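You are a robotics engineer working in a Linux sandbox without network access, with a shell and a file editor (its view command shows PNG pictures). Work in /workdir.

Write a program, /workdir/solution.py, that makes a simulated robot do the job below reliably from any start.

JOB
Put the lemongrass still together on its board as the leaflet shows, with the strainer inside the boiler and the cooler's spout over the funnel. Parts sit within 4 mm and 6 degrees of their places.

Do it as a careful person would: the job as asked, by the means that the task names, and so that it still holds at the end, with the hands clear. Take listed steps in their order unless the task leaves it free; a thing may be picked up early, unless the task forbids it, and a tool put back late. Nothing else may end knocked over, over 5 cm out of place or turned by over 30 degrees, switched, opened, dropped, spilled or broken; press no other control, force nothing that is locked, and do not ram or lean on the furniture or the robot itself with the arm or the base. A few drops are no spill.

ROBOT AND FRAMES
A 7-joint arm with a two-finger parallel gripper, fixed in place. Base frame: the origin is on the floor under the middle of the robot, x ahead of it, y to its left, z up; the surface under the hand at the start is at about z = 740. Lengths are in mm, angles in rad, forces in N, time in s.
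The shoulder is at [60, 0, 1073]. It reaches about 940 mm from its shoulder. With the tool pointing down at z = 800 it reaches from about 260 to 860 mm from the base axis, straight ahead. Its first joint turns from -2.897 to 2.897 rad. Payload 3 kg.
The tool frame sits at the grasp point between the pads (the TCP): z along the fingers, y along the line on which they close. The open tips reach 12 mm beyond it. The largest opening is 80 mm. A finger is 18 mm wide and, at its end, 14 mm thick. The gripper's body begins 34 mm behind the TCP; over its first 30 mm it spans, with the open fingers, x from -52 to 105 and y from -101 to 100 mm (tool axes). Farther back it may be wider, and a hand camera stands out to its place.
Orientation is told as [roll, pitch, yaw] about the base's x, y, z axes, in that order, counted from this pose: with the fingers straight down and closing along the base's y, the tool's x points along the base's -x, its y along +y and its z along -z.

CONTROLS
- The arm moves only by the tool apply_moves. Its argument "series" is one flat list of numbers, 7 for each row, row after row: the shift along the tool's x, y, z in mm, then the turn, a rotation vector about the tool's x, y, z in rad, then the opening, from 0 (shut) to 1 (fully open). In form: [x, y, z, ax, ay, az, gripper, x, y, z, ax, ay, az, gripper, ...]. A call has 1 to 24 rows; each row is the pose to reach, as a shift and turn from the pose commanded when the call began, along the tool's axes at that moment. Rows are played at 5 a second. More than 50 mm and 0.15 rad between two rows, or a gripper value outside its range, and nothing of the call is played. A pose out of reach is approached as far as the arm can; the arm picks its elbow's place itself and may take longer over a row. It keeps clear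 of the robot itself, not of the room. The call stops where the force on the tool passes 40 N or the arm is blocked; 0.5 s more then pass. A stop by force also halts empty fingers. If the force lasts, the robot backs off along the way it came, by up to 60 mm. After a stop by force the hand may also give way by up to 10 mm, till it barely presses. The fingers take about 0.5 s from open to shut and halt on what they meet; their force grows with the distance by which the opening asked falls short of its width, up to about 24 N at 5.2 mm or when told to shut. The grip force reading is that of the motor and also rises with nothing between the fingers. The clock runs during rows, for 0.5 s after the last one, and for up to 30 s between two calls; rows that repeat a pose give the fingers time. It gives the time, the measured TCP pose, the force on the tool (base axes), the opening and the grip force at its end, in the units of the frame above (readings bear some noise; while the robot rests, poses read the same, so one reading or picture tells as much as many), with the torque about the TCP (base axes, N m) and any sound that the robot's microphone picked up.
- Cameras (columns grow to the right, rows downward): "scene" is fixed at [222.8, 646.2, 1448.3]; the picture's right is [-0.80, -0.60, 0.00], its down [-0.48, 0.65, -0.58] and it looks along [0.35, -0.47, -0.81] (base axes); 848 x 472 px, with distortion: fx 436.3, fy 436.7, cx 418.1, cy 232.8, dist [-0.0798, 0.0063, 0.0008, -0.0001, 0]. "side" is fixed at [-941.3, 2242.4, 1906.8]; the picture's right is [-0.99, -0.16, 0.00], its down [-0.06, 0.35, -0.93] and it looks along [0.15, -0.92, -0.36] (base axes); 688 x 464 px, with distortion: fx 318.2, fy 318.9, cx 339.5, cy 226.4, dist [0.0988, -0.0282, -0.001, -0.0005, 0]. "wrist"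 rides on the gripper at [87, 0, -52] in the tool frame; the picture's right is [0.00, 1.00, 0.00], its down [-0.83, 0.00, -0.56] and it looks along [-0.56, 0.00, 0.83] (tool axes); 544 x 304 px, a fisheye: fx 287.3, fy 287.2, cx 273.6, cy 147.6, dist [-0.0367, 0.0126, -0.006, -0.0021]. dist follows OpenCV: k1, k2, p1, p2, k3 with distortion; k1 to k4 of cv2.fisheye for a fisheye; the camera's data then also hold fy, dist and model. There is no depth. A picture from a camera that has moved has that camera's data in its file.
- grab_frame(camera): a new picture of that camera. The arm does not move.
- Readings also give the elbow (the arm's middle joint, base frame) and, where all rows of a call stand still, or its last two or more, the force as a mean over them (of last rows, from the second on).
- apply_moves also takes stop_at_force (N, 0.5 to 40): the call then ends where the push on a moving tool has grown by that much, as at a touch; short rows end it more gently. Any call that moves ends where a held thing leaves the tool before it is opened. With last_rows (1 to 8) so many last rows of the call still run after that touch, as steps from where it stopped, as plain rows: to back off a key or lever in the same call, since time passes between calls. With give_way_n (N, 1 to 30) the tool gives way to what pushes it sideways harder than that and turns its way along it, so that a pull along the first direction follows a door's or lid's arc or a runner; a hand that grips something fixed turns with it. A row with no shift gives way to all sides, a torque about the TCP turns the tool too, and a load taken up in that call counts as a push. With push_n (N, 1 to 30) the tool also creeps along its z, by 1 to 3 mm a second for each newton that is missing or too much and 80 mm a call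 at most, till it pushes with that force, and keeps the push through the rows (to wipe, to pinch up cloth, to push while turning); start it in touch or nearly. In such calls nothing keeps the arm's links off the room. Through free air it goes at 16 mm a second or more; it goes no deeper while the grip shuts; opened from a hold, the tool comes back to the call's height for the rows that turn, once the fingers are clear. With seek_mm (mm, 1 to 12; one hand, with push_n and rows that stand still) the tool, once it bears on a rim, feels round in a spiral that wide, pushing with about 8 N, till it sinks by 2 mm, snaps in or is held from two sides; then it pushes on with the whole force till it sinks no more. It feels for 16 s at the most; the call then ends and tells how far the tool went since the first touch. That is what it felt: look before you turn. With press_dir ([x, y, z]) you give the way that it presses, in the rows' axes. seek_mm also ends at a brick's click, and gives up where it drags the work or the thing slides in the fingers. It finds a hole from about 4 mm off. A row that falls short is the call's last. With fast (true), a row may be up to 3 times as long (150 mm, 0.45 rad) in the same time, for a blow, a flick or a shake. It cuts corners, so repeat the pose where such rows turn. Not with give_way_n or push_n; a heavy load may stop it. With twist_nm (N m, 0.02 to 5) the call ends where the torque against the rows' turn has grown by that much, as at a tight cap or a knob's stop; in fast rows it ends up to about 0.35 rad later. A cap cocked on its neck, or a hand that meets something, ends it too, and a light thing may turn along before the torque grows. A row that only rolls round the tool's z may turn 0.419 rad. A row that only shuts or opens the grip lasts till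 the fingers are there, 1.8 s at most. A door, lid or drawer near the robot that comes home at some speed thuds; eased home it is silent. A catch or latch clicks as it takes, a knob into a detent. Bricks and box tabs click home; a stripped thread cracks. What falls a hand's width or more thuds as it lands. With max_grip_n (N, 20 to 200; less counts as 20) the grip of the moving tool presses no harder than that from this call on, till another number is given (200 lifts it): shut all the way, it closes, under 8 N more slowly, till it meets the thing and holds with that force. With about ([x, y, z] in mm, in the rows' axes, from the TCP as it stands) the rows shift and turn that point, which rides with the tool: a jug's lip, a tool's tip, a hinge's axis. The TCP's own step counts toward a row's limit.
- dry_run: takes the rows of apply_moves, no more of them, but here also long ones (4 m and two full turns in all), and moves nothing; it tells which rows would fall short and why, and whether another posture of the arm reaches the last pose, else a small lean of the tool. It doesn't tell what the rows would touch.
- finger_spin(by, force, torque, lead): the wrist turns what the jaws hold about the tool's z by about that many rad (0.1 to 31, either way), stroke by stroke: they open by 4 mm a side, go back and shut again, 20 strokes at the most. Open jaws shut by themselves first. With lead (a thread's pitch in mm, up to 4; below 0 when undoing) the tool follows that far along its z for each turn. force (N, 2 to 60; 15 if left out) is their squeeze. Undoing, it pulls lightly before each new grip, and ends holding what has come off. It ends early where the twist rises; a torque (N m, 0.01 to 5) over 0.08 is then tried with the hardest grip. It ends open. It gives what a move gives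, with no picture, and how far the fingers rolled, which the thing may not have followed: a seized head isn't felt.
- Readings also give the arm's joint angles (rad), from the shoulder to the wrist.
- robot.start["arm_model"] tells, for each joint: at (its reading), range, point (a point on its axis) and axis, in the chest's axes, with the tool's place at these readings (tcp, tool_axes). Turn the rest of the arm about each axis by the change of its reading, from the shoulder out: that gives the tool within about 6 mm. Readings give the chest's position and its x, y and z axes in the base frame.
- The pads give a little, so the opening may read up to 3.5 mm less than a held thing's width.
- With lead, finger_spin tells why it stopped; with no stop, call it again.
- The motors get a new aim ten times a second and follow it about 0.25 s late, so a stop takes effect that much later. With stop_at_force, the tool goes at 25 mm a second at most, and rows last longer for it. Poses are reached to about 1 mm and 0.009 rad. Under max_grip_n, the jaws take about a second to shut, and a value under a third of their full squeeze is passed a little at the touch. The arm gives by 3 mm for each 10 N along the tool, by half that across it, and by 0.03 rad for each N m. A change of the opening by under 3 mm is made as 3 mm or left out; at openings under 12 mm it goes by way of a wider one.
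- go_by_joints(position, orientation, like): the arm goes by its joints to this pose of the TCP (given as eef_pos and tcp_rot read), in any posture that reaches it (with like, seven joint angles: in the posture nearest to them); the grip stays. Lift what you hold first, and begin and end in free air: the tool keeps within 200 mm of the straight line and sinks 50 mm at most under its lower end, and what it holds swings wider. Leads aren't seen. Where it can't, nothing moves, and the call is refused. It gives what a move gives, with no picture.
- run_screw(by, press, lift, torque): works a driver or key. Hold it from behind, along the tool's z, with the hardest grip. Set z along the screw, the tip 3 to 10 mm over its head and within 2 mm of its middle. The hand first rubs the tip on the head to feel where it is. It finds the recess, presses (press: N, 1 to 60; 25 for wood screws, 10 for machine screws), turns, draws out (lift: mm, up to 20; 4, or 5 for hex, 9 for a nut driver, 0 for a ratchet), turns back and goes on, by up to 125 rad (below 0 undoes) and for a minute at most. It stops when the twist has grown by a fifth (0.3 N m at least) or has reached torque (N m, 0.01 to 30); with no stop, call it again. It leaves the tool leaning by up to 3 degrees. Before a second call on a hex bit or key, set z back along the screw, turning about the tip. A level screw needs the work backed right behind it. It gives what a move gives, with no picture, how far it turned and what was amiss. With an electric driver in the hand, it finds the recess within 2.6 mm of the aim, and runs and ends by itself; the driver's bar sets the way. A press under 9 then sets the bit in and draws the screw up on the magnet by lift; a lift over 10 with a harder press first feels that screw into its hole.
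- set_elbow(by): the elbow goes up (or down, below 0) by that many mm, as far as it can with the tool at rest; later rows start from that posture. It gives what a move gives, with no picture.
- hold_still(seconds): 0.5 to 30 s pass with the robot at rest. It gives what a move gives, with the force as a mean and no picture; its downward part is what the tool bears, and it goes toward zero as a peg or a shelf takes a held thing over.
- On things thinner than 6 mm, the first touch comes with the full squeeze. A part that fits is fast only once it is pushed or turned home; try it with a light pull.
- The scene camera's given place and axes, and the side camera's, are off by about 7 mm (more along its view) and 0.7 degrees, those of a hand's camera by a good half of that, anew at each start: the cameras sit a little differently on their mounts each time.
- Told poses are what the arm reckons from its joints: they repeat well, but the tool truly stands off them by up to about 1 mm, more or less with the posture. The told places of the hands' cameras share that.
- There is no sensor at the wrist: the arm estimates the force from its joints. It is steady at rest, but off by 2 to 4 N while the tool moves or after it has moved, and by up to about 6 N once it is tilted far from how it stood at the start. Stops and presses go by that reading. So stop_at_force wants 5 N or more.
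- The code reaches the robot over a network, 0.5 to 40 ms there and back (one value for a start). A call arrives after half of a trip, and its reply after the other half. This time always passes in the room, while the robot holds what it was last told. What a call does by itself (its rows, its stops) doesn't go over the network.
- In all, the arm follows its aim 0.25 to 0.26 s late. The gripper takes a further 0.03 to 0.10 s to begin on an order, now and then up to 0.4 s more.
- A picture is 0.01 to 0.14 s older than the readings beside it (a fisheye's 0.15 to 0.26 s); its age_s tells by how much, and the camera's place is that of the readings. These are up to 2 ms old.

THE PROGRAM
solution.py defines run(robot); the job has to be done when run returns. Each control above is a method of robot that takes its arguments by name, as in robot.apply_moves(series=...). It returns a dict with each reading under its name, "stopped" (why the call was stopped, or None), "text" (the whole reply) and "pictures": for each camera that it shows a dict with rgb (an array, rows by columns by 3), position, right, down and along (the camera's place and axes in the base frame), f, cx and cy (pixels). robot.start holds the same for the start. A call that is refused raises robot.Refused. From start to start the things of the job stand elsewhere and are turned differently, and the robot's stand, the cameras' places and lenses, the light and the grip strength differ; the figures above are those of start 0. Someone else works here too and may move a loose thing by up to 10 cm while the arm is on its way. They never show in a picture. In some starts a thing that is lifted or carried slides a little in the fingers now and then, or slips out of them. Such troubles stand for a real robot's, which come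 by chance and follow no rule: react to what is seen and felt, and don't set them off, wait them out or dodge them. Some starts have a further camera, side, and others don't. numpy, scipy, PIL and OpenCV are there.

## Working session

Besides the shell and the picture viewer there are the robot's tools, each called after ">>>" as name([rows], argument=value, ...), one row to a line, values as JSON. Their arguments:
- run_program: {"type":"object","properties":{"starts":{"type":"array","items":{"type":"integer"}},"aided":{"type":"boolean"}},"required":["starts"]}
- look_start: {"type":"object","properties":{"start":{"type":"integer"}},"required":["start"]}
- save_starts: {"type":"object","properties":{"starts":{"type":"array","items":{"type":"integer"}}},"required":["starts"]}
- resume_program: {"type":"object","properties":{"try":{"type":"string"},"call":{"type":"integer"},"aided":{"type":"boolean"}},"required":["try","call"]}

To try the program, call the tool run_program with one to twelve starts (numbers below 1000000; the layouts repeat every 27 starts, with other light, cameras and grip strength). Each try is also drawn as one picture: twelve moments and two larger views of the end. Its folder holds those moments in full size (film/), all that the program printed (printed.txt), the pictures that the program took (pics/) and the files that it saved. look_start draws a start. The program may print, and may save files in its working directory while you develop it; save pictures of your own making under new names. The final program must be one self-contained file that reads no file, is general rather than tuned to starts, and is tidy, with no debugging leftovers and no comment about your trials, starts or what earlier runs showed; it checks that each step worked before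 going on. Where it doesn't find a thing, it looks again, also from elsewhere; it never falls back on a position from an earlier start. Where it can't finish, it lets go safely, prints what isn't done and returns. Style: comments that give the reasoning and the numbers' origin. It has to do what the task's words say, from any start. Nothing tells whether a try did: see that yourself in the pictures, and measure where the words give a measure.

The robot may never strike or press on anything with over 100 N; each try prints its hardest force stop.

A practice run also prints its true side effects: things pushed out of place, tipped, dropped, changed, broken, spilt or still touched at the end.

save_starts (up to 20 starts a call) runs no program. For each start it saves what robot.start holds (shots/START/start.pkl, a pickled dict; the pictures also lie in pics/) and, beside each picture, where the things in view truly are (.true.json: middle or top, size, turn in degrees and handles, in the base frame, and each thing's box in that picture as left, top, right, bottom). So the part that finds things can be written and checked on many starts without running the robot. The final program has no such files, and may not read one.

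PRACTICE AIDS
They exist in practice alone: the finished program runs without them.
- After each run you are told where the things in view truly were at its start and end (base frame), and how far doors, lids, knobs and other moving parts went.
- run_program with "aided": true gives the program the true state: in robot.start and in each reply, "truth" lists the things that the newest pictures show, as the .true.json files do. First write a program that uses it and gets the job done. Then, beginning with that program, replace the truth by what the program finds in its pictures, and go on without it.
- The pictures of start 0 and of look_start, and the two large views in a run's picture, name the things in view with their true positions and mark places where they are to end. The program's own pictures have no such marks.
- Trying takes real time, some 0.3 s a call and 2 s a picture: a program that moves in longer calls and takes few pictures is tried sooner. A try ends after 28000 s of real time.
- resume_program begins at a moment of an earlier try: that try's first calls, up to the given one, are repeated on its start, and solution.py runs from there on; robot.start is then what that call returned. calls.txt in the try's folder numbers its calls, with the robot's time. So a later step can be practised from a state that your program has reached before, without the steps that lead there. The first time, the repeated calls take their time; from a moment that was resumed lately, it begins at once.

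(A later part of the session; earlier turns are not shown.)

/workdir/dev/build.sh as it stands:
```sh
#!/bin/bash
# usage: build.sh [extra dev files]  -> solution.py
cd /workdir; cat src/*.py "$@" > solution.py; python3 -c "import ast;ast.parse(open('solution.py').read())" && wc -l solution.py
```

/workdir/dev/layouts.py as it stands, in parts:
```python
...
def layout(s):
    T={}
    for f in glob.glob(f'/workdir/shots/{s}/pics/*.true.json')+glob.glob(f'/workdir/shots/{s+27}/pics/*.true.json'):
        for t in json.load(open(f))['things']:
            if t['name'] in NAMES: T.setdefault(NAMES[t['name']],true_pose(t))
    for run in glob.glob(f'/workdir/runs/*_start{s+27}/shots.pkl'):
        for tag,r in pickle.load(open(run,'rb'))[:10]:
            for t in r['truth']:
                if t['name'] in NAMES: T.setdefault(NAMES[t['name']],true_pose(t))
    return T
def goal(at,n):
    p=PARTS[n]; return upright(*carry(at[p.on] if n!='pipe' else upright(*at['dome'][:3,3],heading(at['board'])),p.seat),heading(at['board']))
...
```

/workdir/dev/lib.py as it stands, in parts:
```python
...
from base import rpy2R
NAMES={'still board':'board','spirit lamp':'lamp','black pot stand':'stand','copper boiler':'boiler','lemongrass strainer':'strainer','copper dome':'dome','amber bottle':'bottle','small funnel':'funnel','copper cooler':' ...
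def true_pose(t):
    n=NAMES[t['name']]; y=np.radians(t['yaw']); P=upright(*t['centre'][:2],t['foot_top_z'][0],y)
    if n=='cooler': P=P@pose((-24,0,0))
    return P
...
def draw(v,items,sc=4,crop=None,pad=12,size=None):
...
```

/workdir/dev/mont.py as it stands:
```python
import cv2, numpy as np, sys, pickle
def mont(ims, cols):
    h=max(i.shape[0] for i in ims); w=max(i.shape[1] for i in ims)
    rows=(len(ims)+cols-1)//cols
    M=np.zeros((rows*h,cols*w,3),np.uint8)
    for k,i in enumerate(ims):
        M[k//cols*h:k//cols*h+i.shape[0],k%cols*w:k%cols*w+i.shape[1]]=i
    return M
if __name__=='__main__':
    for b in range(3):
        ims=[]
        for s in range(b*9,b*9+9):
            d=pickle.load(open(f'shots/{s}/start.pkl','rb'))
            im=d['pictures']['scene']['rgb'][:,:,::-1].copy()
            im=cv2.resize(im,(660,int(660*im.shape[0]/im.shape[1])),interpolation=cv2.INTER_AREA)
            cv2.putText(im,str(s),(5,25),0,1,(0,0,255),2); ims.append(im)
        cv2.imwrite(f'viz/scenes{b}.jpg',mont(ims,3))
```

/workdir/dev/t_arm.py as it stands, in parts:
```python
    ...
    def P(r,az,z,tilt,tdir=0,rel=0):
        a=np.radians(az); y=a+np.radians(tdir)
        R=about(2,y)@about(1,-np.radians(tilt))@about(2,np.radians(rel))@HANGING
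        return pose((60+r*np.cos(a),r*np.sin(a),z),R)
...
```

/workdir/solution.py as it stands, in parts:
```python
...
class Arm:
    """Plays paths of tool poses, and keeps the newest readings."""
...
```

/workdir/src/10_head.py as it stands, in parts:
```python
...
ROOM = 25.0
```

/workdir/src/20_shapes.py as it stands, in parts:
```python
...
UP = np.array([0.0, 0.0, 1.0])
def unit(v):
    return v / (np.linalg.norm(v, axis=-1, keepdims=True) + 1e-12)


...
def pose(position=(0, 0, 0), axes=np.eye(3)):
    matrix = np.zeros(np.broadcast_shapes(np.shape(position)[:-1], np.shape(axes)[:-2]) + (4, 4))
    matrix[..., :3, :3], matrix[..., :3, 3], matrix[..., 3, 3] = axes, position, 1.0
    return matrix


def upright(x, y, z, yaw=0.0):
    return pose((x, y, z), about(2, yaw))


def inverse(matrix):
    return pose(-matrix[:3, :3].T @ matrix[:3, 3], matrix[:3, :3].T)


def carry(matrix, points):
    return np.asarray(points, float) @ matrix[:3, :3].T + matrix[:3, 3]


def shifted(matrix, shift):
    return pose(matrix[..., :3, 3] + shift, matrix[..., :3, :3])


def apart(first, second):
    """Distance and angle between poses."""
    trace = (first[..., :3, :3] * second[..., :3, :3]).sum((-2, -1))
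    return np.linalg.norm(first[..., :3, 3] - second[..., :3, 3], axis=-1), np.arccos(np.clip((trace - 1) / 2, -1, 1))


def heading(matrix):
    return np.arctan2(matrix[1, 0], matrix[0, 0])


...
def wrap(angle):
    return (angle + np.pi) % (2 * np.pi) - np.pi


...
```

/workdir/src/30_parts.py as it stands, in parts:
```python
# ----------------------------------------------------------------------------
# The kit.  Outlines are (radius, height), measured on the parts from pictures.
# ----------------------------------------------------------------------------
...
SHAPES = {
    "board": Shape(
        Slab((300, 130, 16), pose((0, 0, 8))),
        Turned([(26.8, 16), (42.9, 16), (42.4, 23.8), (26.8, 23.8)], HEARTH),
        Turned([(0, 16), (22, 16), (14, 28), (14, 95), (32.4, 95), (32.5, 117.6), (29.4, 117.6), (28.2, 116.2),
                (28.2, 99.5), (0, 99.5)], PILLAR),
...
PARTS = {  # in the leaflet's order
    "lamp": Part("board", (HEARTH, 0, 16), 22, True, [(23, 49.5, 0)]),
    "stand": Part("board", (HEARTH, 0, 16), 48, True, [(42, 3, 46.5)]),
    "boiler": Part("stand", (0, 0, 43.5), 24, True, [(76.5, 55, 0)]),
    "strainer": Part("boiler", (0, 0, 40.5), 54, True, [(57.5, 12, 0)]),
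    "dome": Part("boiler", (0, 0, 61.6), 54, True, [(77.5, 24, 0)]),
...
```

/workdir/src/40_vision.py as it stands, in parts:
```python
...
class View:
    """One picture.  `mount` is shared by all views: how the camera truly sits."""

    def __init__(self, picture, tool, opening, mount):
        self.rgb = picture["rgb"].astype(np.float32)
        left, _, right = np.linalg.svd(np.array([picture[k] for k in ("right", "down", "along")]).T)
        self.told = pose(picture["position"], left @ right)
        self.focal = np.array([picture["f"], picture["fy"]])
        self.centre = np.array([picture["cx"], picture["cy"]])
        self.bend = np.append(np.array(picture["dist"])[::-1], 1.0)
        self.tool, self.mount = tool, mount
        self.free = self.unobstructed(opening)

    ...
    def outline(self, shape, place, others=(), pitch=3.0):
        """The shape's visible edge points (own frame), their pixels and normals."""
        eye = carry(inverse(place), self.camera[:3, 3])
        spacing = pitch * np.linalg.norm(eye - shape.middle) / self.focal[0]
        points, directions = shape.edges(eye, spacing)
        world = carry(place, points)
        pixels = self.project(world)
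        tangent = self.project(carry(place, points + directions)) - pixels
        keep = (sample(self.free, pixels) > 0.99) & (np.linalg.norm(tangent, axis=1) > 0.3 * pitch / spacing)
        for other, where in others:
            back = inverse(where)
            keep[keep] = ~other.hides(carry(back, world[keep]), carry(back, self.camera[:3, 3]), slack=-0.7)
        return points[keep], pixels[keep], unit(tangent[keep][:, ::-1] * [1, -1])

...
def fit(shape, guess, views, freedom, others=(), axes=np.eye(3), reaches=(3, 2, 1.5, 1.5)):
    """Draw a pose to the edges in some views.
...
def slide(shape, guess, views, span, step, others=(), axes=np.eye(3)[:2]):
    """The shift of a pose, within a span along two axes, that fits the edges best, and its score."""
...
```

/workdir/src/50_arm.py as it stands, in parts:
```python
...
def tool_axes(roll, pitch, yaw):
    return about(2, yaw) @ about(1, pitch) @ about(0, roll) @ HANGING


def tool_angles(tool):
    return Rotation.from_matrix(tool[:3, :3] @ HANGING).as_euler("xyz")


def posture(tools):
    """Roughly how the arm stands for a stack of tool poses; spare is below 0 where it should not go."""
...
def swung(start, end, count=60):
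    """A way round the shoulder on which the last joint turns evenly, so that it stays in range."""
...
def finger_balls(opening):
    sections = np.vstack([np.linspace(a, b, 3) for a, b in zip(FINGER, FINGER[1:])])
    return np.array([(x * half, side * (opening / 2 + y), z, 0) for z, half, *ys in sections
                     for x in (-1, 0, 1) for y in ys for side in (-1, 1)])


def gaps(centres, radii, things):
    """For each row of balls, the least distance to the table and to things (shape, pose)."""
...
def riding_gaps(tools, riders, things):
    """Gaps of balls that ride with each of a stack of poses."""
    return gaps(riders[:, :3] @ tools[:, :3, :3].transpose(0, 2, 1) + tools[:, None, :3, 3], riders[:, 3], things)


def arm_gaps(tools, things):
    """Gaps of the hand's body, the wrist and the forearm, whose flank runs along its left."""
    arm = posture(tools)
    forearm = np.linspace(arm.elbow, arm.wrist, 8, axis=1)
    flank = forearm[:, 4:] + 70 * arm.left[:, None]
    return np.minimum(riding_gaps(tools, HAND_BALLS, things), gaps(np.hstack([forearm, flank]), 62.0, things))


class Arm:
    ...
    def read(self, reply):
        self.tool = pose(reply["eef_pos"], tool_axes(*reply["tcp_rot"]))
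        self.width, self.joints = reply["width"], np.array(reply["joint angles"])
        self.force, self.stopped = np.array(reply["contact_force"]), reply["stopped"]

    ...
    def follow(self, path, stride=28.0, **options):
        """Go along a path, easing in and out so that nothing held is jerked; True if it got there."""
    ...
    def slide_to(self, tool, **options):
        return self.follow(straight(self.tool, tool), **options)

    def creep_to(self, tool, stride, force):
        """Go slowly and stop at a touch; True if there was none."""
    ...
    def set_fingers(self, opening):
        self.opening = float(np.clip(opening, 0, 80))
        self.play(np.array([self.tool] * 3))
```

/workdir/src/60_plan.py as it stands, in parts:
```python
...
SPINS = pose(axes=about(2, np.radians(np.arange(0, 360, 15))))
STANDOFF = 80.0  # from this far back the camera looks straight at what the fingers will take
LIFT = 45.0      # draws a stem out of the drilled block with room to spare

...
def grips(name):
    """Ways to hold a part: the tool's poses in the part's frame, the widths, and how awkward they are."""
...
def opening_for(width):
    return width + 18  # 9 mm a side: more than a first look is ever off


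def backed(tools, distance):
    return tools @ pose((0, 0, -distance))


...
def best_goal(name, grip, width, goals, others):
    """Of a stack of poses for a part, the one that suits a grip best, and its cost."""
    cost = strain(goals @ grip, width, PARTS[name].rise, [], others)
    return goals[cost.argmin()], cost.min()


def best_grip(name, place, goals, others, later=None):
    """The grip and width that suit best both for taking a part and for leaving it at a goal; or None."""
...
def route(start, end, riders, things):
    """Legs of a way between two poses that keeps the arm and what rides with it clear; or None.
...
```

```bash
cd /workdir/dev; python3 why.py 1:funnel 2:pipe 5:pipe 19:thermometer 0:thermometer 22:bottle; python3 - <<'E'
from layouts import *
for s,name in ((1,'funnel'),(19,'thermometer'),(2,'pipe')):
    at=layout(s); at0=dict(at)
    for n in PARTS:
        if n==name: break
        at[n]=goal(at,n)
    tools,widths,cost=grips(name); T=at[name]@tools
    sp=np.min([posture(x).spare for x in (T,backed(T,80),shifted(T,UP*45))],0)
    for k in np.argsort(-sp)[:7]:
        t=T[k][None]; w=widths[k]
        g={m[:4]:int(min(arm_gaps(t,[(SHAPES[m],q)])[0],99)) for m,q in at.items() if m!=name}
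        tab=arm_gaps(t,[])[0]
        print(s,name,np.round(np.degrees(tool_angles(T[k]))),'spare %.2f %.2f'%(sp[k],posture(t).spare[0]),'table %.0f'%tab,{m:v for m,v in g.items() if v<min(tab-1,15)})
E
```

```text
1 funnel r 872 az 15 yaw -153 z 740 goal r 525 az 16 yaw -121
   near [('lamp', 251), ('stand', 251), ('boiler', 251), ('strainer', 251), ('dome', 251), ('pipe', 134), ('thermometer', 138), ('block', 165)]
    free 11 [30, 40, 50]
    early 1 [30]
    late 0 []
    place 63 [0, 10, 20, 30, 40, 50]
2 pipe r 884 az 15 yaw -33 z 740 goal r 640 az 28 yaw -44
   near [('bottle', 193), ('funnel', 193), ('cooler', 244), ('block', 145), ('leaflet', 259)]
    free 31 [30, 40, 41, 50]
    early 15 [30, 40, 50]
    late 1 [50]
    place 322 [0, 10, 14, 20, 22, 28, 30, 31, 36, 40, 41, 44, 48, 50, 51, 53, 54, 56, 61]
5 pipe r 857 az 11 yaw 120 z 740 goal r 587 az 23 yaw -44
   near [('bottle', 206), ('funnel', 206), ('cooler', 256), ('block', 144), ('leaflet', 218)]
    free 40 [22, 28, 30, 31, 36, 40, 41, 44, 48, 50, 53, 56]
    early 17 [22, 28, 30, 40]
    late 1 [40]
    place 350 [0, 10, 14, 20, 22, 28, 30, 31, 36, 40, 41, 44, 48, 50, 51, 53, 54, 56, 61]
19 thermometer r 799 az 27 yaw -42 z 740 goal r 589 az 39 yaw -50
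   near [('board', 216), ('bottle', 190), ('funnel', 190), ('cooler', 200), ('pipe', 227)]
    free 63 [10, 20, 30, 40, 50]
    early 42 [10, 20, 30, 40, 50]
    late 0 []
    place 195 [0, 10, 20, 30, 40, 50]
0 thermometer r 868 az 7 yaw -102 z 740 goal r 608 az 28 yaw -31
   near [('bottle', 191), ('funnel', 191), ('block', 124), ('leaflet', 237)]
    free 9 [30, 40, 50]
    early 2 [30]
    late 2 [30]
    place 192 [0, 10, 20, 30, 40, 50]
22 bottle r 460 az -16 yaw 99 z 740 goal r 780 az -10 yaw 3
   near [('board', 215), ('lamp', 131), ('stand', 131), ('boiler', 131), ('strainer', 131), ('dome', 131), ('thermometer', 156)]
    free 342 [0, 10, 20, 30, 40, 50]
    early 332 [0, 10, 20, 30, 40, 50]
    late 72 [0, 10, 20, 30, 40, 50]
    place 13 [0]
1 funnel [ -0. -50. -18.] spare 0.11 0.11 table -16 {'boar': -30, 'boil': -57, 'stra': -38, 'dome': -46}
1 funnel [  0.  50. 162.] spare 0.11 0.11 table 27 {'boar': -30, 'stan': -12, 'boil': -57, 'stra': -38, 'dome': -46, 'pipe': 10, 'leaf': 0}
1 funnel [  0.  40. 177.] spare 0.11 0.12 table 40 {'boar': -13, 'stan': 14, 'boil': -31, 'stra': -27, 'dome': -35, 'pipe': -4}
1 funnel [  0. -40.  -3.] spare 0.11 0.12 table 5 {'boar': -13, 'boil': -31, 'stra': -27, 'dome': -35, 'pipe': -4}
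1 funnel [ -0. -40.  42.] spare 0.08 0.08 table 5 {'bloc': -12}
1 funnel [  0. -40.  27.] spare 0.05 0.15 table 5 {'boar': 2, 'boil': -2, 'stra': 0, 'dome': -16, 'ther': -13}
1 funnel [ -0. -40. -18.] spare 0.02 0.02 table 5 {'boar': -3, 'boil': -46, 'stra': -46, 'dome': -55, 'leaf': 1}
19 thermometer [  0. -30.  78.] spare 0.54 0.54 table 22 {'cool': -24, 'pipe': -39}
19 thermometer [  0. -20.  63.] spare 0.53 0.53 table 43 {'cool': -16, 'pipe': -39}
19 thermometer [  0.  30. 153.] spare 0.50 0.50 table 49 {'boil': 7, 'stra': 0, 'dome': -43, 'cool': -21, 'pipe': -51}
19 thermometer [  0. -30. -27.] spare 0.50 0.50 table 22 {'boil': 7, 'stra': 0, 'dome': -43, 'cool': -21, 'pipe': -51}
19 thermometer [  0.  20. 168.] spare 0.50 0.50 table 59 {'dome': -8, 'cool': -28, 'pipe': -47}
19 thermometer [ -0. -20. -12.] spare 0.50 0.50 table 43 {'dome': -8, 'cool': -28, 'pipe': -47}
19 thermometer [  0. -40. -27.] spare 0.50 0.50 table 2 {'boil': -25, 'stra': -37, 'dome': -63, 'cool': -21, 'pipe': -55}
2 pipe [   0.   30. -168.] spare 0.26 0.26 table 60 {'cool': -55}
2 pipe [  0. -30.  12.] spare 0.26 0.26 table 50 {'funn': 7, 'cool': -55}
2 pipe [  0. -50.  57.] spare 0.25 0.29 table 9 {'cool': -27, 'bloc': -7}
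2 pipe [ -0. -30.  27.] spare 0.25 0.25 table 50 {'funn': 11, 'cool': -51}
2 pipe [ -0. -40. -18.] spare 0.25 0.25 table 30 {'boar': -6, 'boil': 11, 'stra': 6, 'dome': -19, 'cool': -58}
2 pipe [  0.  40. 162.] spare 0.25 0.25 table 60 {'boar': -6, 'boil': 11, 'stra': 6, 'dome': -19, 'cool': -58}
2 pipe [  0. -30.  -3.] spare 0.21 0.21 table 50 {'boar': 14, 'cool': -51}
```

```bash
cd /workdir; python3 - <<'E'
s=open('src/40_vision.py').read()
s=s.replace('''    def __init__(self, picture, tool, opening, mount):''','''    def __init__(self, picture, tool, opening, mount, load=()):''')
s=s.replace("self.tool, self.mount = tool, mount","self.tool, self.mount, self.load = tool, mount, list(load)")
s=s.replace('''        for other, where in others:
            back = inverse(where)
''','''        for other, where in [*others, *self.load]:
            if other is shape:
                continue
            back = inverse(where)
''')
open('src/40_vision.py','w').write(s)
E
cat > src/70_scene.py <<'E'

# ----------------------------------------------------------------------------
# What is where: looking, and moving about among things.
# ----------------------------------------------------------------------------

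CAMERA_AT, CAMERA_ALONG = np.array([87.0, 0, -52]), unit(np.array([-0.56, 0, 0.83]))  # in the tool's frame
SEEN = 0.3  # share of an outline that lies on edges: a thing that is there gives more, a wrong place less


class Trouble(Exception):
    """A step did not work as planned."""


class Scene:
    def __init__(self, robot):
        self.robot, self.arm = robot, Arm(robot)
        self.mount = np.eye(4)
        self.at = {}                    # poses of all things but the one in the hand
        self.held, self.in_hand = None, None

    def things(self, *without):
        return [(SHAPES[name], place) for name, place in self.at.items() if name not in without]

    def look(self):
        picture = self.robot.grab_frame(camera="wrist")["pictures"]["wrist"]
        load = [(SHAPES[self.held], self.arm.tool @ self.in_hand)] if self.held else []
        return View(picture, self.arm.tool, self.arm.width, self.mount, load)

    def riders(self):
        """The fingers and what they hold, as balls in the tool's frame."""
        if not self.held:
            return finger_balls(self.arm.opening)
        skin = carry(self.in_hand, SHAPES[self.held].skin[::3])
        return np.vstack([finger_balls(self.arm.width), np.column_stack([skin, np.zeros(len(skin))])])

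    def travel(self, tool):
        legs = route(self.arm.tool, tool, self.riders(), self.things())
        if legs is None:
            raise Trouble("there is no clear way for the arm")
        for leg in legs:
            if not self.arm.follow(leg):
                raise Trouble(f"the arm stopped short ({self.arm.stopped})")

    def viewpoints(self, target, distance, subject=None):
        """Tool poses with room, from which the camera looks at a point unhindered."""
        pitch, yaw = (a.ravel() for a in np.meshgrid(np.radians([0, 15, -15, 30]), np.radians(np.arange(0, 360, 20))))
        axes = tool_axes(0 * pitch, pitch, yaw)
        tools = pose(target - axes @ (distance * CAMERA_ALONG + CAMERA_AT), axes)
        tools = tools[posture(tools).spare > 0.1]
        if not len(tools):
            return tools
        things = self.things()
        tools = tools[np.minimum(arm_gaps(tools, things), riding_gaps(tools, self.riders(), things)) > ROOM]
        eyes = (tools @ pose(CAMERA_AT))[:, :3, 3]
        return tools[gaps(np.linspace(target + 30 * unit(eyes - target), eyes, 30, axis=1), 0.0,
                          self.things(subject)) > 5] if len(tools) else tools

    def look_around(self, target, distance, count, subject=None):
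        """Pictures of a point from places as far apart as can be."""
        for farther in (1, 1.25, 1.6, 2):
            tools = self.viewpoints(target, distance * farther, subject)
            if len(tools) >= 2 * count:
                break
        if not len(tools):
            raise Trouble("there is no place to look from")
        chosen = [np.argmin(apart(tools, self.arm.tool)[1])]
        while len(chosen) < min(count, len(tools)):
            chosen.append(np.argmax(np.min([np.minimum(apart(tools, tools[k])[1], 1.6) for k in chosen], axis=0)
                                    - 0.05 * apart(tools, tools[chosen[0]])[1]))
        views = []
        for tool in sorted(tools[chosen], key=lambda tool: -posture(tool[None]).roll[0]):
            self.travel(tool)
            views.append(self.look())
        return views

    def locate(self, name, views, span=8.0):
        """Update where a standing thing is; False if it is not near where it was."""
        shape, others = SHAPES[name], self.things(name)
        place, _ = slide(shape, self.at[name], views, span, span / 8, others)
        turning = 0 if name in PARTS and PARTS[name].round else 0.05
        place, score = fit(shape, place, views, [3, 3, 0, 0, 0, turning], others)
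        if score > SEEN:
            self.at[name] = place
        self.score = score
        return score > SEEN

    def check_hand(self, view):
        """Update how the held part sits between the fingers, where it can slide and swing in their plane."""
        shape, axes = SHAPES[self.held], view.tool[:3, :3]
        place, _ = slide(shape, view.tool @ self.in_hand, [view], 10, 0.5, axes=axes.T[[0, 2]])
        place, score = fit(shape, place, [view], [2, 0.3, 2, 0.005, 0.05, 0.005], axes=axes)
        self.score = score
        if score > SEEN:
            self.in_hand = inverse(view.tool) @ place
            view.load = [(shape, place)]
        return score > SEEN
E
cat > src/80_job.py <<'E'

# ----------------------------------------------------------------------------
# The job.
# ----------------------------------------------------------------------------

def seat_of(name, at):
    """Where a part belongs, given where the things under it are."""
    part = PARTS[name]
    if name == "pipe":
        dome, cooler = carry(at["dome"], (0, 0, part.seat[2])), carry(at["cooler"], (0, 0, 87))
        return upright(*(dome + cooler) / 2, np.arctan2(*(cooler - dome)[1::-1]))
    return upright(*carry(at[part.on], part.seat), heading(at["board"]))


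def goals_of(name, at):
    return seat_of(name, at) @ (SPINS if PARTS[name].round else SPINS[:1])


class Job(Scene):
    def take(self, name, goals):
        arm = self.arm
        choice = best_grip(name, self.at[name], goals, self.things(name))
        if choice is None:
            raise Trouble(f"the {name} cannot be reached")
        grip, width = choice
        arm.opening = opening_for(width)
        self.travel(backed(self.at[name] @ grip, STANDOFF))
        views = [self.look()]
        if not self.locate(name, views):
            raise Trouble(f"the {name} is not where it was")
        arm.slide_to(backed(self.at[name] @ grip, STANDOFF / 2))
        if not arm.creep_to(self.at[name] @ grip, 5, 8):
            raise Trouble(f"the fingers met something at the {name}")
        views.append(self.look())
        if not self.locate(name, views, 4):
            raise Trouble(f"the {name} is not where it was")
        arm.slide_to(self.at[name] @ grip)
        arm.set_fingers(0)
        if not width - 5 < arm.width < width + 2:
            raise Trouble(f"the fingers missed the {name}")
        self.held, self.in_hand, self.grip_width = name, inverse(arm.tool) @ self.at.pop(name), width
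        arm.slide_to(shifted(arm.tool, UP * LIFT), stride=10)
        self.check_hand(self.look())

    def put(self, name):
        arm, part = self.arm, PARTS[name]
        goal, cost = best_goal(name, inverse(self.in_hand), self.grip_width, goals_of(name, self.at), self.things())
        if not np.isfinite(cost):
            raise Trouble(f"the {name} cannot be put in as it is held")
        self.travel(shifted(goal, UP * part.rise) @ inverse(self.in_hand))
        view = self.look()
        self.check_hand(view)
        for support in ("dome", "cooler") if name == "pipe" else (part.on,):
            self.locate(support, [view], 4)
        seat = seat_of(name, self.at)
        goal = pose(seat[:3, 3], goal[:3, :3]) if part.round else seat
        tool = goal @ inverse(self.in_hand)
        arm.slide_to(shifted(tool, UP * (part.rise - 6)))
        if arm.creep_to(shifted(tool, UP * 4), 2.5, 6):
            arm.creep_to(shifted(tool, -UP * 8), 1, 6)
        self.short = arm.tool[2, 3] - tool[2, 3]
        self.at[name], self.held = goal, None
        arm.set_fingers(opening_for(self.grip_width))
        arm.slide_to(backed(arm.tool, STANDOFF), stride=12)
        self.locate(name, [self.look()])

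    def calibrate(self, views):
        views = views + self.look_around(carry(self.at["board"], (0, 0, 40)), 270, 4, "board")
        sightings = [[SHAPES[name], place, views, self.things(name), [5, 5, 0.3, 0, 0, 0.05 * (name not in PARTS or not PARTS[name].round)]]
                     for name, place in self.at.items() if name in PARTS or name == "board"]
        for _ in range(2):
            calibrate(sightings, self.mount)
        self.at.update(zip([name for name in self.at if name in PARTS or name == "board"], [s[1] for s in sightings]))
E
cat > dev/t_aided.py <<'E'

import pickle, time, traceback
NAMES={'still board':'board','spirit lamp':'lamp','black pot stand':'stand','copper boiler':'boiler','lemongrass strainer':'strainer','copper dome':'dome','amber bottle':'bottle','small funnel':'funnel','copper cooler':'cooler','copper pipe':'pipe','thermometer':'thermometer','drilled block':'block','leaflet':'leaflet'}
def true_pose(t):
    n=NAMES[t['name']]; y=np.radians(t['yaw']); P=upright(*t['centre'][:2],t['foot_top_z'][0],y)
    if n=='cooler': P=P@pose((-24,0,0))
    return P
F=open('log.txt','w')
def log(*a): print(*a,file=F,flush=True)
class Spy:
    def __init__(s,r): s.r=r; s.start=r.start; s.Refused=r.Refused; s.T={}; s.raw={}; s.note(r.start); s.shots=[]; s.n=0; s.last=r.start
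    def note(s,rep):
        for t in rep.get('truth',[]):
            if t['name'] in NAMES: s.T[NAMES[t['name']]]=true_pose(t); s.raw[NAMES[t['name']]]=t
    def grab_frame(s,**k):
        rep=s.r.grab_frame(**k); s.n+=1; s.note(rep); j=s.job
        s.shots.append(dict(pic=rep['pictures']['wrist'],truth=rep.get('truth'),tool=j.arm.tool,width=j.arm.width,held=j.held,in_hand=j.in_hand,at=dict(j.at),mount=j.mount.copy(),n=s.n,tag=s.tag)); return rep
    def apply_moves(s,**k):
        rep=s.r.apply_moves(**k); s.n+=1; s.last=rep
        extra=[l for l in rep['text'].split('\n') if not l.startswith(('t:','eef_pos','tcp_rot','contact_force','moment','width','grasp_force','joint','elbow','chest','mean'))]
        if rep['stopped'] or any(extra): log('      call',s.n,'t',rep['t'],rep['stopped'],'|'.join(extra)[:200],'F',rep['contact_force'],'w',rep['width'])
        return rep
def f1(v): return '('+' '.join('%.1f'%x for x in v)+')'
class Dev(Job):
    def locate(s,name,views,span=8.0):
        was=s.at[name]; ok=super().locate(name,views,span); T=s.robot.T.get(name)
        log('   locate',name,ok,'%.2f'%s.score,'moved',f1((s.at[name]-was)[:3,3]),'err',f1((s.at[name]-T)[:3,3]),'' if name in PARTS and PARTS[name].round else 'yaw %.1f'%np.degrees(wrap(heading(s.at[name])-heading(T))),'tilt',s.robot.raw[name]['tilt']); return ok
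    def check_hand(s,view):
        was=s.in_hand; ok=super().check_hand(view); T=s.robot.T.get(s.held)
        log('   hand',ok,'%.2f'%s.score,'slid',f1((s.in_hand-was)[:3,3]),f1(np.degrees(Rotation.from_matrix(s.in_hand[:3,:3]@was[:3,:3].T).as_rotvec())),'err',f1((view.tool@s.in_hand-T)[:3,3]),'tilt',s.robot.raw[s.held]['tilt'],'w',s.arm.width); return ok
def run(robot):
    spy=Spy(robot); job=spy.job=Dev(spy); arm=job.arm; spy.tag='survey'
    try:
        arm.slide_to(pose((*arm.tool[:2,3],1130),arm.tool[:3,:3])); views=[]
        for r,z,pitch,azs in ((400,1130,0.2,(75,45,15,-15,-45)),(640,1100,0.3,(-35,-5,25,55,85))):
            for az in np.radians(azs):
                arm.follow(swung(arm.tool,pose((60+r*np.cos(az),r*np.sin(az),z),tool_axes(0,pitch,az)))); views.append(job.look())
        job.at=dict(spy.T); spy.tag='cal'; job.calibrate(views)
        log('mount',f1(job.mount[:3,3]),f1(np.degrees(Rotation.from_matrix(job.mount[:3,:3]).as_rotvec())),' '.join(n[:4]+f1((job.at[n]-spy.T[n])[:3,3]) for n in job.at))
        for name in PARTS:
            log(name,'call',spy.n); spy.tag=name
            for attempt in range(2):
                try:
                    job.take(name,goals_of(name,job.at)); log('   lean %.0f'%np.degrees(np.arccos(-arm.tool[2,2]))); job.put(name); log('   short %.1f'%job.short); break
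                except Trouble as e:
                    log('   TROUBLE',e,spy.raw[name]); print(name,e)
                    if job.held: raise
                    job.at.update({n:p for n,p in spy.T.items() if apart(p,job.at.get(n,np.eye(4)))[0]>8})
                    arm.slide_to(backed(arm.tool,40))
        log('end',{n:(t['centre'],t['foot_top_z'],t['yaw'],t['tilt']) for n,t in spy.raw.items()})
    except Exception: log(traceback.format_exc()); print('crash')
    pickle.dump(spy.shots,open('shots.pkl','wb'))
E
dev/build.sh dev/t_aided.py
```

```text
940 solution.py
```

>>> run_program(starts=[3], aided=true)

```text
start 3: the program ran to its end; ended at 162 s after 91 calls; force stops 0; side effects: none; picture: runs/011_start3/film.png
truly, at the start (base frame, mm): still board middle [436.0, 387.0, 799.0], turned 137.0 degrees; spirit lamp middle [631.0, 418.0, 758.0], turned 84.0 degrees; black pot stand middle [188.0, 476.0, 764.0], turned 137.0 degrees; copper boiler middle [333.0, 274.0, 780.0], turned 47.0 degrees; lemongrass strainer middle [402.0, 648.0, 771.0], turned 34.0 degrees; copper dome middle [311.0, 687.0, 781.0], turned -40.0 degrees; amber bottle middle [578.0, 50.0, 769.0], turned 75.0 degrees; small funnel middle [400.0, 191.0, 758.0], turned -125.0 degrees; copper cooler middle [711.0, -39.0, 791.0], turned -107.0 degrees; copper pipe middle [646.0, 242.0, 769.0], turned -129.0 degrees; thermometer middle [561.0, 136.0, 756.0], turned -112.0 degrees; drilled block middle [767.0, 131.0, 748.0], turned -45.0 degrees
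truly, at the end (base frame, mm): still board middle [436.0, 387.0, 799.0], turned 137.0 degrees; spirit lamp middle [578.0, 458.0, 758.0], turned 83.0 degrees; black pot stand middle [497.0, 330.0, 782.0], turned 93.0 degrees; copper boiler middle [497.0, 330.0, 839.0], turned -14.0 degrees; lemongrass strainer middle [490.0, 637.0, 766.0], turned -35.0 degrees; copper dome middle [311.0, 687.0, 781.0], turned -40.0 degrees; amber bottle middle [578.0, 50.0, 769.0], turned 75.0 degrees; small funnel middle [400.0, 191.0, 758.0], turned -125.0 degrees; copper cooler middle [711.0, -39.0, 791.0], turned -107.0 degrees; copper pipe middle [646.0, 242.0, 769.0], turned -129.0 degrees; thermometer middle [561.0, 136.0, 756.0], turned -112.0 degrees; leaflet middle [726.0, 545.0, 873.0], turned -47.0 degrees
lamp the fingers met something at the lamp
lamp the lamp is not where it was
strainer the arm stopped short (stopped in row 7: the held thing left the tool; the commanded pose is now the measured one)
crash
```

```bash
cd /workdir; cut -c1-420 runs/011_start3/log.txt; sed -n 28,50p runs/011_start3/calls.txt | tr '\n' ';'
```

```text
mount (-1.5 -1.9 -3.4) (-0.3 -0.1 -0.3) boar(-1.1 0.5 0.6) lamp(-1.1 0.4 0.4) stan(-0.9 0.1 -0.6) boil(-1.3 -0.2 0.0) stra(-1.6 0.6 0.5) dome(-1.4 0.6 0.2) bott(-0.9 0.7 0.1) funn(-1.0 -0.0 -0.3) cool(-0.6 1.0 -0.1) pipe(-0.8 1.0 0.0) ther(-0.1 -0.1 0.3) bloc(0.0 0.0 0.0) leaf(0.0 0.0 0.0)
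lamp call 33
   locate lamp True 0.79 moved (0.2 0.8 0.0) err (-0.9 1.2 0.4)  tilt 0
      call 39 t 80.0 stopped in row 8: the force on the tool changed by as much as was asked; the commanded pose now lies on the row's line, as far along as the tool got stopped in row 8: the force on the tool changed by as much as was asked; the commanded pose now lies on the row's line, as far along as the tool got F [2.0, -2.5, -0.1] w 68.0
   TROUBLE the fingers met something at the lamp {'name': 'spirit lamp', 'centre': [631.0, 418.0, 758.0], 'size': [50.0, 50.0, 35.0], 'yaw': 84.0, 'tilt': 0, 'foot_top_z': [740.0, 775.0]}
   locate lamp False 0.01 moved (0.0 0.0 0.0) err (52.1 -38.8 0.4)  tilt 0
   TROUBLE the lamp is not where it was {'name': 'spirit lamp', 'centre': [578.0, 458.0, 758.0], 'size': [50.0, 50.0, 35.0], 'yaw': 83.0, 'tilt': 0, 'foot_top_z': [740.0, 775.0]}
stand call 43
   locate stand True 0.48 moved (0.3 -0.2 0.0) err (-0.7 -0.1 -0.6)  tilt 0
   locate stand True 0.33 moved (1.5 -0.5 0.0) err (0.9 -0.6 -0.6)  tilt 0
   hand True 0.77 slid (-0.4 0.4 -1.3) (-0.1 -0.5 0.0) err (-0.8 0.0 1.6) tilt 0 w 4.1
   lean 0
   hand True 0.70 slid (0.6 0.1 -0.1) (-0.0 -0.0 0.0) err (-0.4 0.2 1.3) tilt 1 w 4.0
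   locate board True 0.59 moved (-0.9 0.4 0.0) err (-2.1 0.8 0.6) yaw -0.4 tilt 0
      call 59 t 112.9 stopped in row 5: the force on the tool changed by as much as was asked; the commanded pose now lies on the row's line, as far along as the tool got stopped in row 5: the force on the tool changed by as much as was asked; the commanded pose now lies on the row's line, as far along as the tool got F [-0.2, -4.2, -0.5] w 4.1
   locate stand True 0.52 moved (0.2 0.8 0.0) err (-1.0 0.3 -1.4)  tilt 0
   short 2.3
boiler call 62
   locate boiler True 0.84 moved (0.2 0.1 0.0) err (-1.1 -0.0 0.0)  tilt 0
   locate boiler True 0.72 moved (0.0 0.3 0.0) err (-1.1 0.2 0.0)  tilt 0
   hand True 0.54 slid (0.6 0.6 0.2) (0.1 0.3 0.0) err (-0.6 -0.2 -0.1) tilt 0 w 54.7
   lean 1
   hand True 0.69 slid (0.2 -0.3 -0.0) (-0.0 0.3 -0.0) err (-0.6 0.6 0.8) tilt 0 w 54.7
   locate stand True 0.44 moved (0.7 -0.2 0.0) err (-0.3 0.1 -1.4)  tilt 0
      call 77 t 140.2 stopped in row 9: the force on the tool changed by as much as was asked; the commanded pose now lies on the row's line, as far along as the tool got stopped in row 9: the force on the tool changed by as much as was asked; the commanded pose now lies on the row's line, as far along as the tool got F [-1.8, -2.7, -2.7] w 54.7
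   locate boiler True 0.75 moved (-0.3 0.6 0.0) err (-0.6 0.7 1.1)  tilt 0
   short -1.1
strainer call 80
   locate strainer True 0.59 moved (-0.4 -0.0 0.0) err (-1.9 0.6 0.5)  tilt 0
   locate strainer True 0.49 moved (-0.3 0.2 0.0) err (-2.3 0.8 0.5)  tilt 0
   hand True 0.66 slid (0.1 -0.1 -0.4) (0.2 -0.6 0.0) err (-1.7 0.4 0.8) tilt 0 w 11.3
   lean 0
      call 91 t 162.1 stopped in row 7: the held thing left the tool; the commanded pose is now the measured one stopped in row 7: the held thing left the tool; the commanded pose is now the measured one F [-0.6, -1.6, -1.2] w 0.0
   TROUBLE the arm stopped short (stopped in row 7: the held thing left the tool; the commanded pose is now the measured one) {'name': 'lemongrass strainer', 'centre': [401.0, 648.0, 816.0], 'size': [54.0, 54.0, 62.0], 'yaw': 34.0, 'tilt': 0, 'foot_top_z': [785.0, 847.0]}
Traceback (most recent call last):
  File "solution.py", line 932, in run
    job.take(name,goals_of(name,job.at)); log('   lean %.0f'%np.degrees(np.arccos(-arm.tool[2,2]))); job.put(name); log('   short %.1f'%job.short); break
                                                                                                     ~~~~~~~^^^^^^
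  File "solution.py", line 865, in put
    self.travel(shifted(goal, UP * part.rise) @ inverse(self.in_hand))
    ~~~~~~~~~~~^^^^^^^^^^^^^^^^^^^^^^^^^^^^^^^^^^^^^^^^^^^^^^^^^^^^^^^
  File "solution.py", line 761, in travel
    raise Trouble(f"the arm stopped short ({self.arm.stopped})")
<run_path>.Trouble: the arm stopped short (stopped in row 7: the held thing left the tool; the commanded pose is now the measured one)

28 48.7 s grab_frame;29 51.8 s apply_moves;30 55.0 s apply_moves;31 55.0 s grab_frame;32 59.0 s apply_moves;33 59.0 s grab_frame;34 68.6 s apply_moves;35 72.6 s apply_moves;36 76.5 s apply_moves;37 76.5 s grab_frame;38 77.9 s apply_moves;39 80.0 s apply_moves;40 81.3 s apply_moves;41 82.6 s apply_moves;42 82.6 s grab_frame;43 84.0 s apply_moves;44 88.0 s apply_moves;45 91.8 s apply_moves;46 91.8 s grab_frame;47 93.2 s apply_moves;48 95.3 s apply_moves;49 95.3 s grab_frame;50 96.5 s apply_moves;
```

View /workdir/runs/011_start3/film.png

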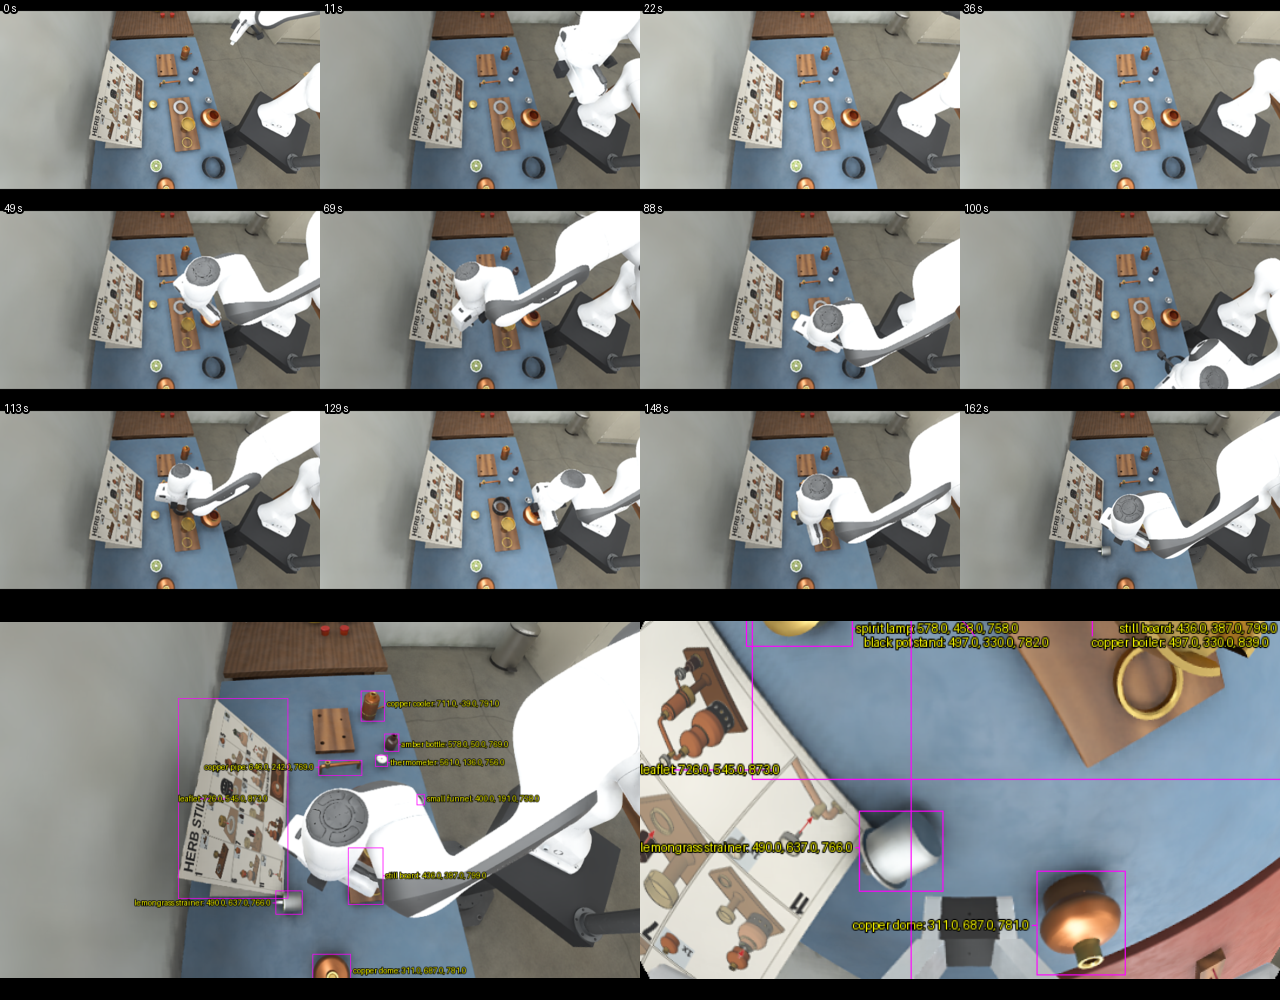

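```bash
cd /workdir/dev; cat >> lib.py <<'E'
def shots(run):
    S=pickle.load(open(glob.glob(f'/workdir/runs/{run}*/shots.pkl')[0],'rb')); out=[]
    for s in S:
        v=View(s['pic'],s['tool'],s['width'],S[-1]['mount'],[(SHAPES[s['held']],s['tool']@s['in_hand'])] if s['held'] else [])
        v.s=s; v.tag=s['tag']; v.n=s['n']; v.raw={NAMES[t['name']]:t for t in (s['truth'] or []) if t['name'] in NAMES}; v.truth={n:true_pose(t) for n,t in v.raw.items()}; out.append(v)
    return out
def show(V,cols=4,w=480,fn='a',overlay=False):
    ims=[]
    for v in V:
        if overlay:
            at=dict(v.s['at']); th=[(SHAPES[n],p) for n,p in at.items()]
            im=draw(v,[(s,p,th) for s,p in th+v.load],sc=w/544,crop=[0,0,544,304])
        else: im=np.ascontiguousarray(cv2.resize(v.rgb[::-1,::-1,::-1].astype(np.uint8),(w,int(w*304/544)),interpolation=cv2.INTER_AREA if w<544 else cv2.INTER_CUBIC))
        cv2.putText(im,f'{v.n} {v.tag}',(4,16),0,0.55,(0,0,255),2); ims.append(im)
    cv2.imwrite(f'/workdir/viz/{fn}.jpg',mont(ims,cols))
E
python3 - <<'E'
from lib import *
V=shots('011'); show(V[14:],4,480)
for v in V[14:]: print(v.n,v.tag,{n:(t['centre'],t['foot_top_z']) for n,t in v.raw.items() if n in('stand','boiler') and v.tag!='strainer'})
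E
```

```text
37 lamp {'stand': ([188.0, 476.0, 764.0], [740.0, 788.0]), 'boiler': ([333.0, 274.0, 780.0], [740.0, 820.0])}
42 lamp {'stand': ([188.0, 476.0, 764.0], [740.0, 788.0]), 'boiler': ([333.0, 274.0, 780.0], [740.0, 820.0])}
46 stand {'stand': ([188.0, 476.0, 764.0], [740.0, 788.0]), 'boiler': ([333.0, 274.0, 780.0], [740.0, 820.0])}
49 stand {'stand': ([188.0, 476.0, 764.0], [740.0, 788.0]), 'boiler': ([333.0, 274.0, 780.0], [740.0, 820.0])}
53 stand {'stand': ([189.0, 475.0, 809.0], [784.0, 833.0]), 'boiler': ([333.0, 274.0, 780.0], [740.0, 820.0])}
56 stand {'stand': ([498.0, 329.0, 827.0], [803.0, 852.0]), 'boiler': ([333.0, 274.0, 780.0], [740.0, 820.0])}
62 stand {'stand': ([497.0, 330.0, 782.0], [758.0, 806.0]), 'boiler': ([333.0, 274.0, 780.0], [740.0, 820.0])}
64 boiler {'stand': ([497.0, 330.0, 782.0], [758.0, 806.0]), 'boiler': ([333.0, 274.0, 780.0], [740.0, 820.0])}
67 boiler {'stand': ([497.0, 330.0, 782.0], [758.0, 806.0]), 'boiler': ([333.0, 274.0, 780.0], [740.0, 820.0])}
71 boiler {'stand': ([497.0, 330.0, 782.0], [758.0, 806.0]), 'boiler': ([332.0, 274.0, 825.0], [785.0, 865.0])}
74 boiler {'stand': ([497.0, 330.0, 782.0], [758.0, 806.0]), 'boiler': ([497.0, 329.0, 865.0], [824.0, 905.0])}
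80 boiler {'stand': ([497.0, 330.0, 782.0], [758.0, 806.0]), 'boiler': ([497.0, 330.0, 839.0], [799.0, 879.0])}
83 strainer {}
86 strainer {}
90 strainer {}
```

View /workdir/viz/a.jpg

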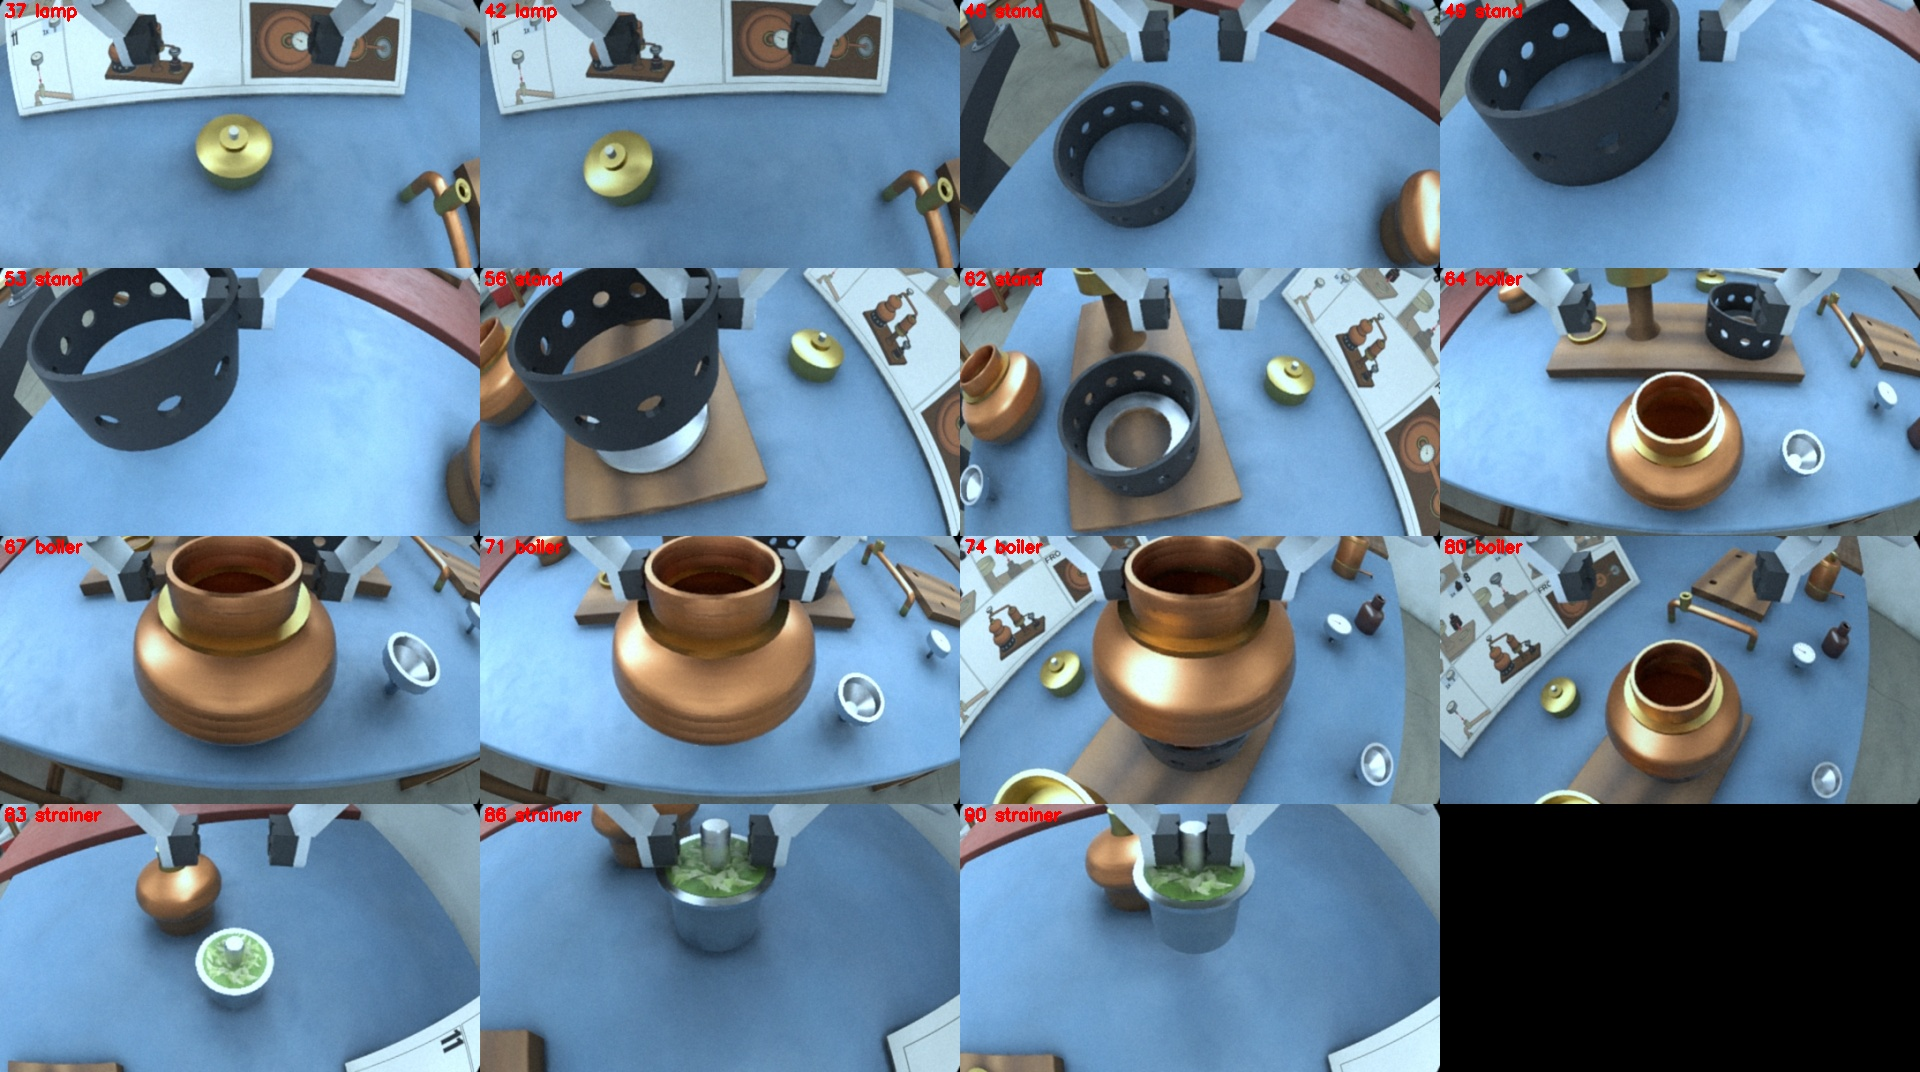

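```bash
cd /workdir; python3 - <<'E'
s=open('dev/t_aided.py').read()
a=s.index("            for attempt in range(2):"); b=s.index("        log('end'")
s=s[:a]+'''            if name not in('lamp','stand','bottle','cooler') and (PARTS[name].on not in done or name=='pipe' and 'cooler' not in done): continue
            for attempt in range(3):
                try:
                    job.take(name,goals_of(name,job.at)); log('   lean %.0f'%np.degrees(np.arccos(-arm.tool[2,2])),'t',spy.last['t']); job.put(name); log('   short %.1f'%job.short,'rel',f1(carry(inverse(spy.T['board']),spy.T[name][:3,3])),spy.raw[name]['tilt']); done.add(name); break
                except Trouble as e:
                    log('   TROUBLE',e,'tool',f1(arm.tool[:3,3]))
                    if job.held and arm.width>1: raise
                    if job.held: job.held=None
                    if 'reached' in str(e): break
                    arm.slide_to(backed(arm.tool,60)); arm.set_fingers(80); job.look(); t=spy.raw[name]
                    log('   now',t['centre'],t['foot_top_z'],t['tilt'])
                    job.at.update({n:p for n,p in spy.T.items() if apart(p,job.at.get(n,np.eye(4)))[0]>8})
                    if t['tilt']>10:
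                        spy.tag='fallen '+name; job.look_around(np.array(t['centre']),260,3,name); t=spy.raw[name]; log('   now',t['centre'],t['foot_top_z'],t['tilt']); break
'''+s[b:]
s=s.replace("        for name in PARTS:\n","        done=set()\n        for name in PARTS:\n").replace("        log('end',{n:(t['centre'],t['foot_top_z'],t['yaw'],t['tilt']) for n,t in spy.raw.items()})\n","        print(len(done))\n")
s=s.replace("rep['stopped'],'|'.join(extra)[:200]","'|'.join(extra).replace('the force on the tool changed by as much as was asked; the commanded pose now lies on the row\\'s line, as far along as the tool got','force')[:160]")
open('dev/t_aided.py','w').write(s)
s=open('src/80_job.py').read()
s=s.replace("@ grip, 5, 8)","@ grip, 5, 12)")
s=s.replace('''        arm.slide_to(shifted(arm.tool, UP * LIFT), stride=10)
''','''        if not arm.slide_to(shifted(arm.tool, UP * LIFT), stride=10):
            raise Trouble(f"the {name} could not be lifted")
''')
s=s.replace('''            self.locate(support, [view], 4)
''','''            if not self.locate(support, [view], 4) and support == "board":
                self.at["board"] = self.robot.T["board"]
''')
s=s.replace('''        self.short = arm''','''        if arm.width < 1:
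            raise Trouble("lost")
        self.short = arm''')
open('src/80_job.py','w').write(s)
E
dev/build.sh dev/t_aided.py
```

```text
951 solution.py
```

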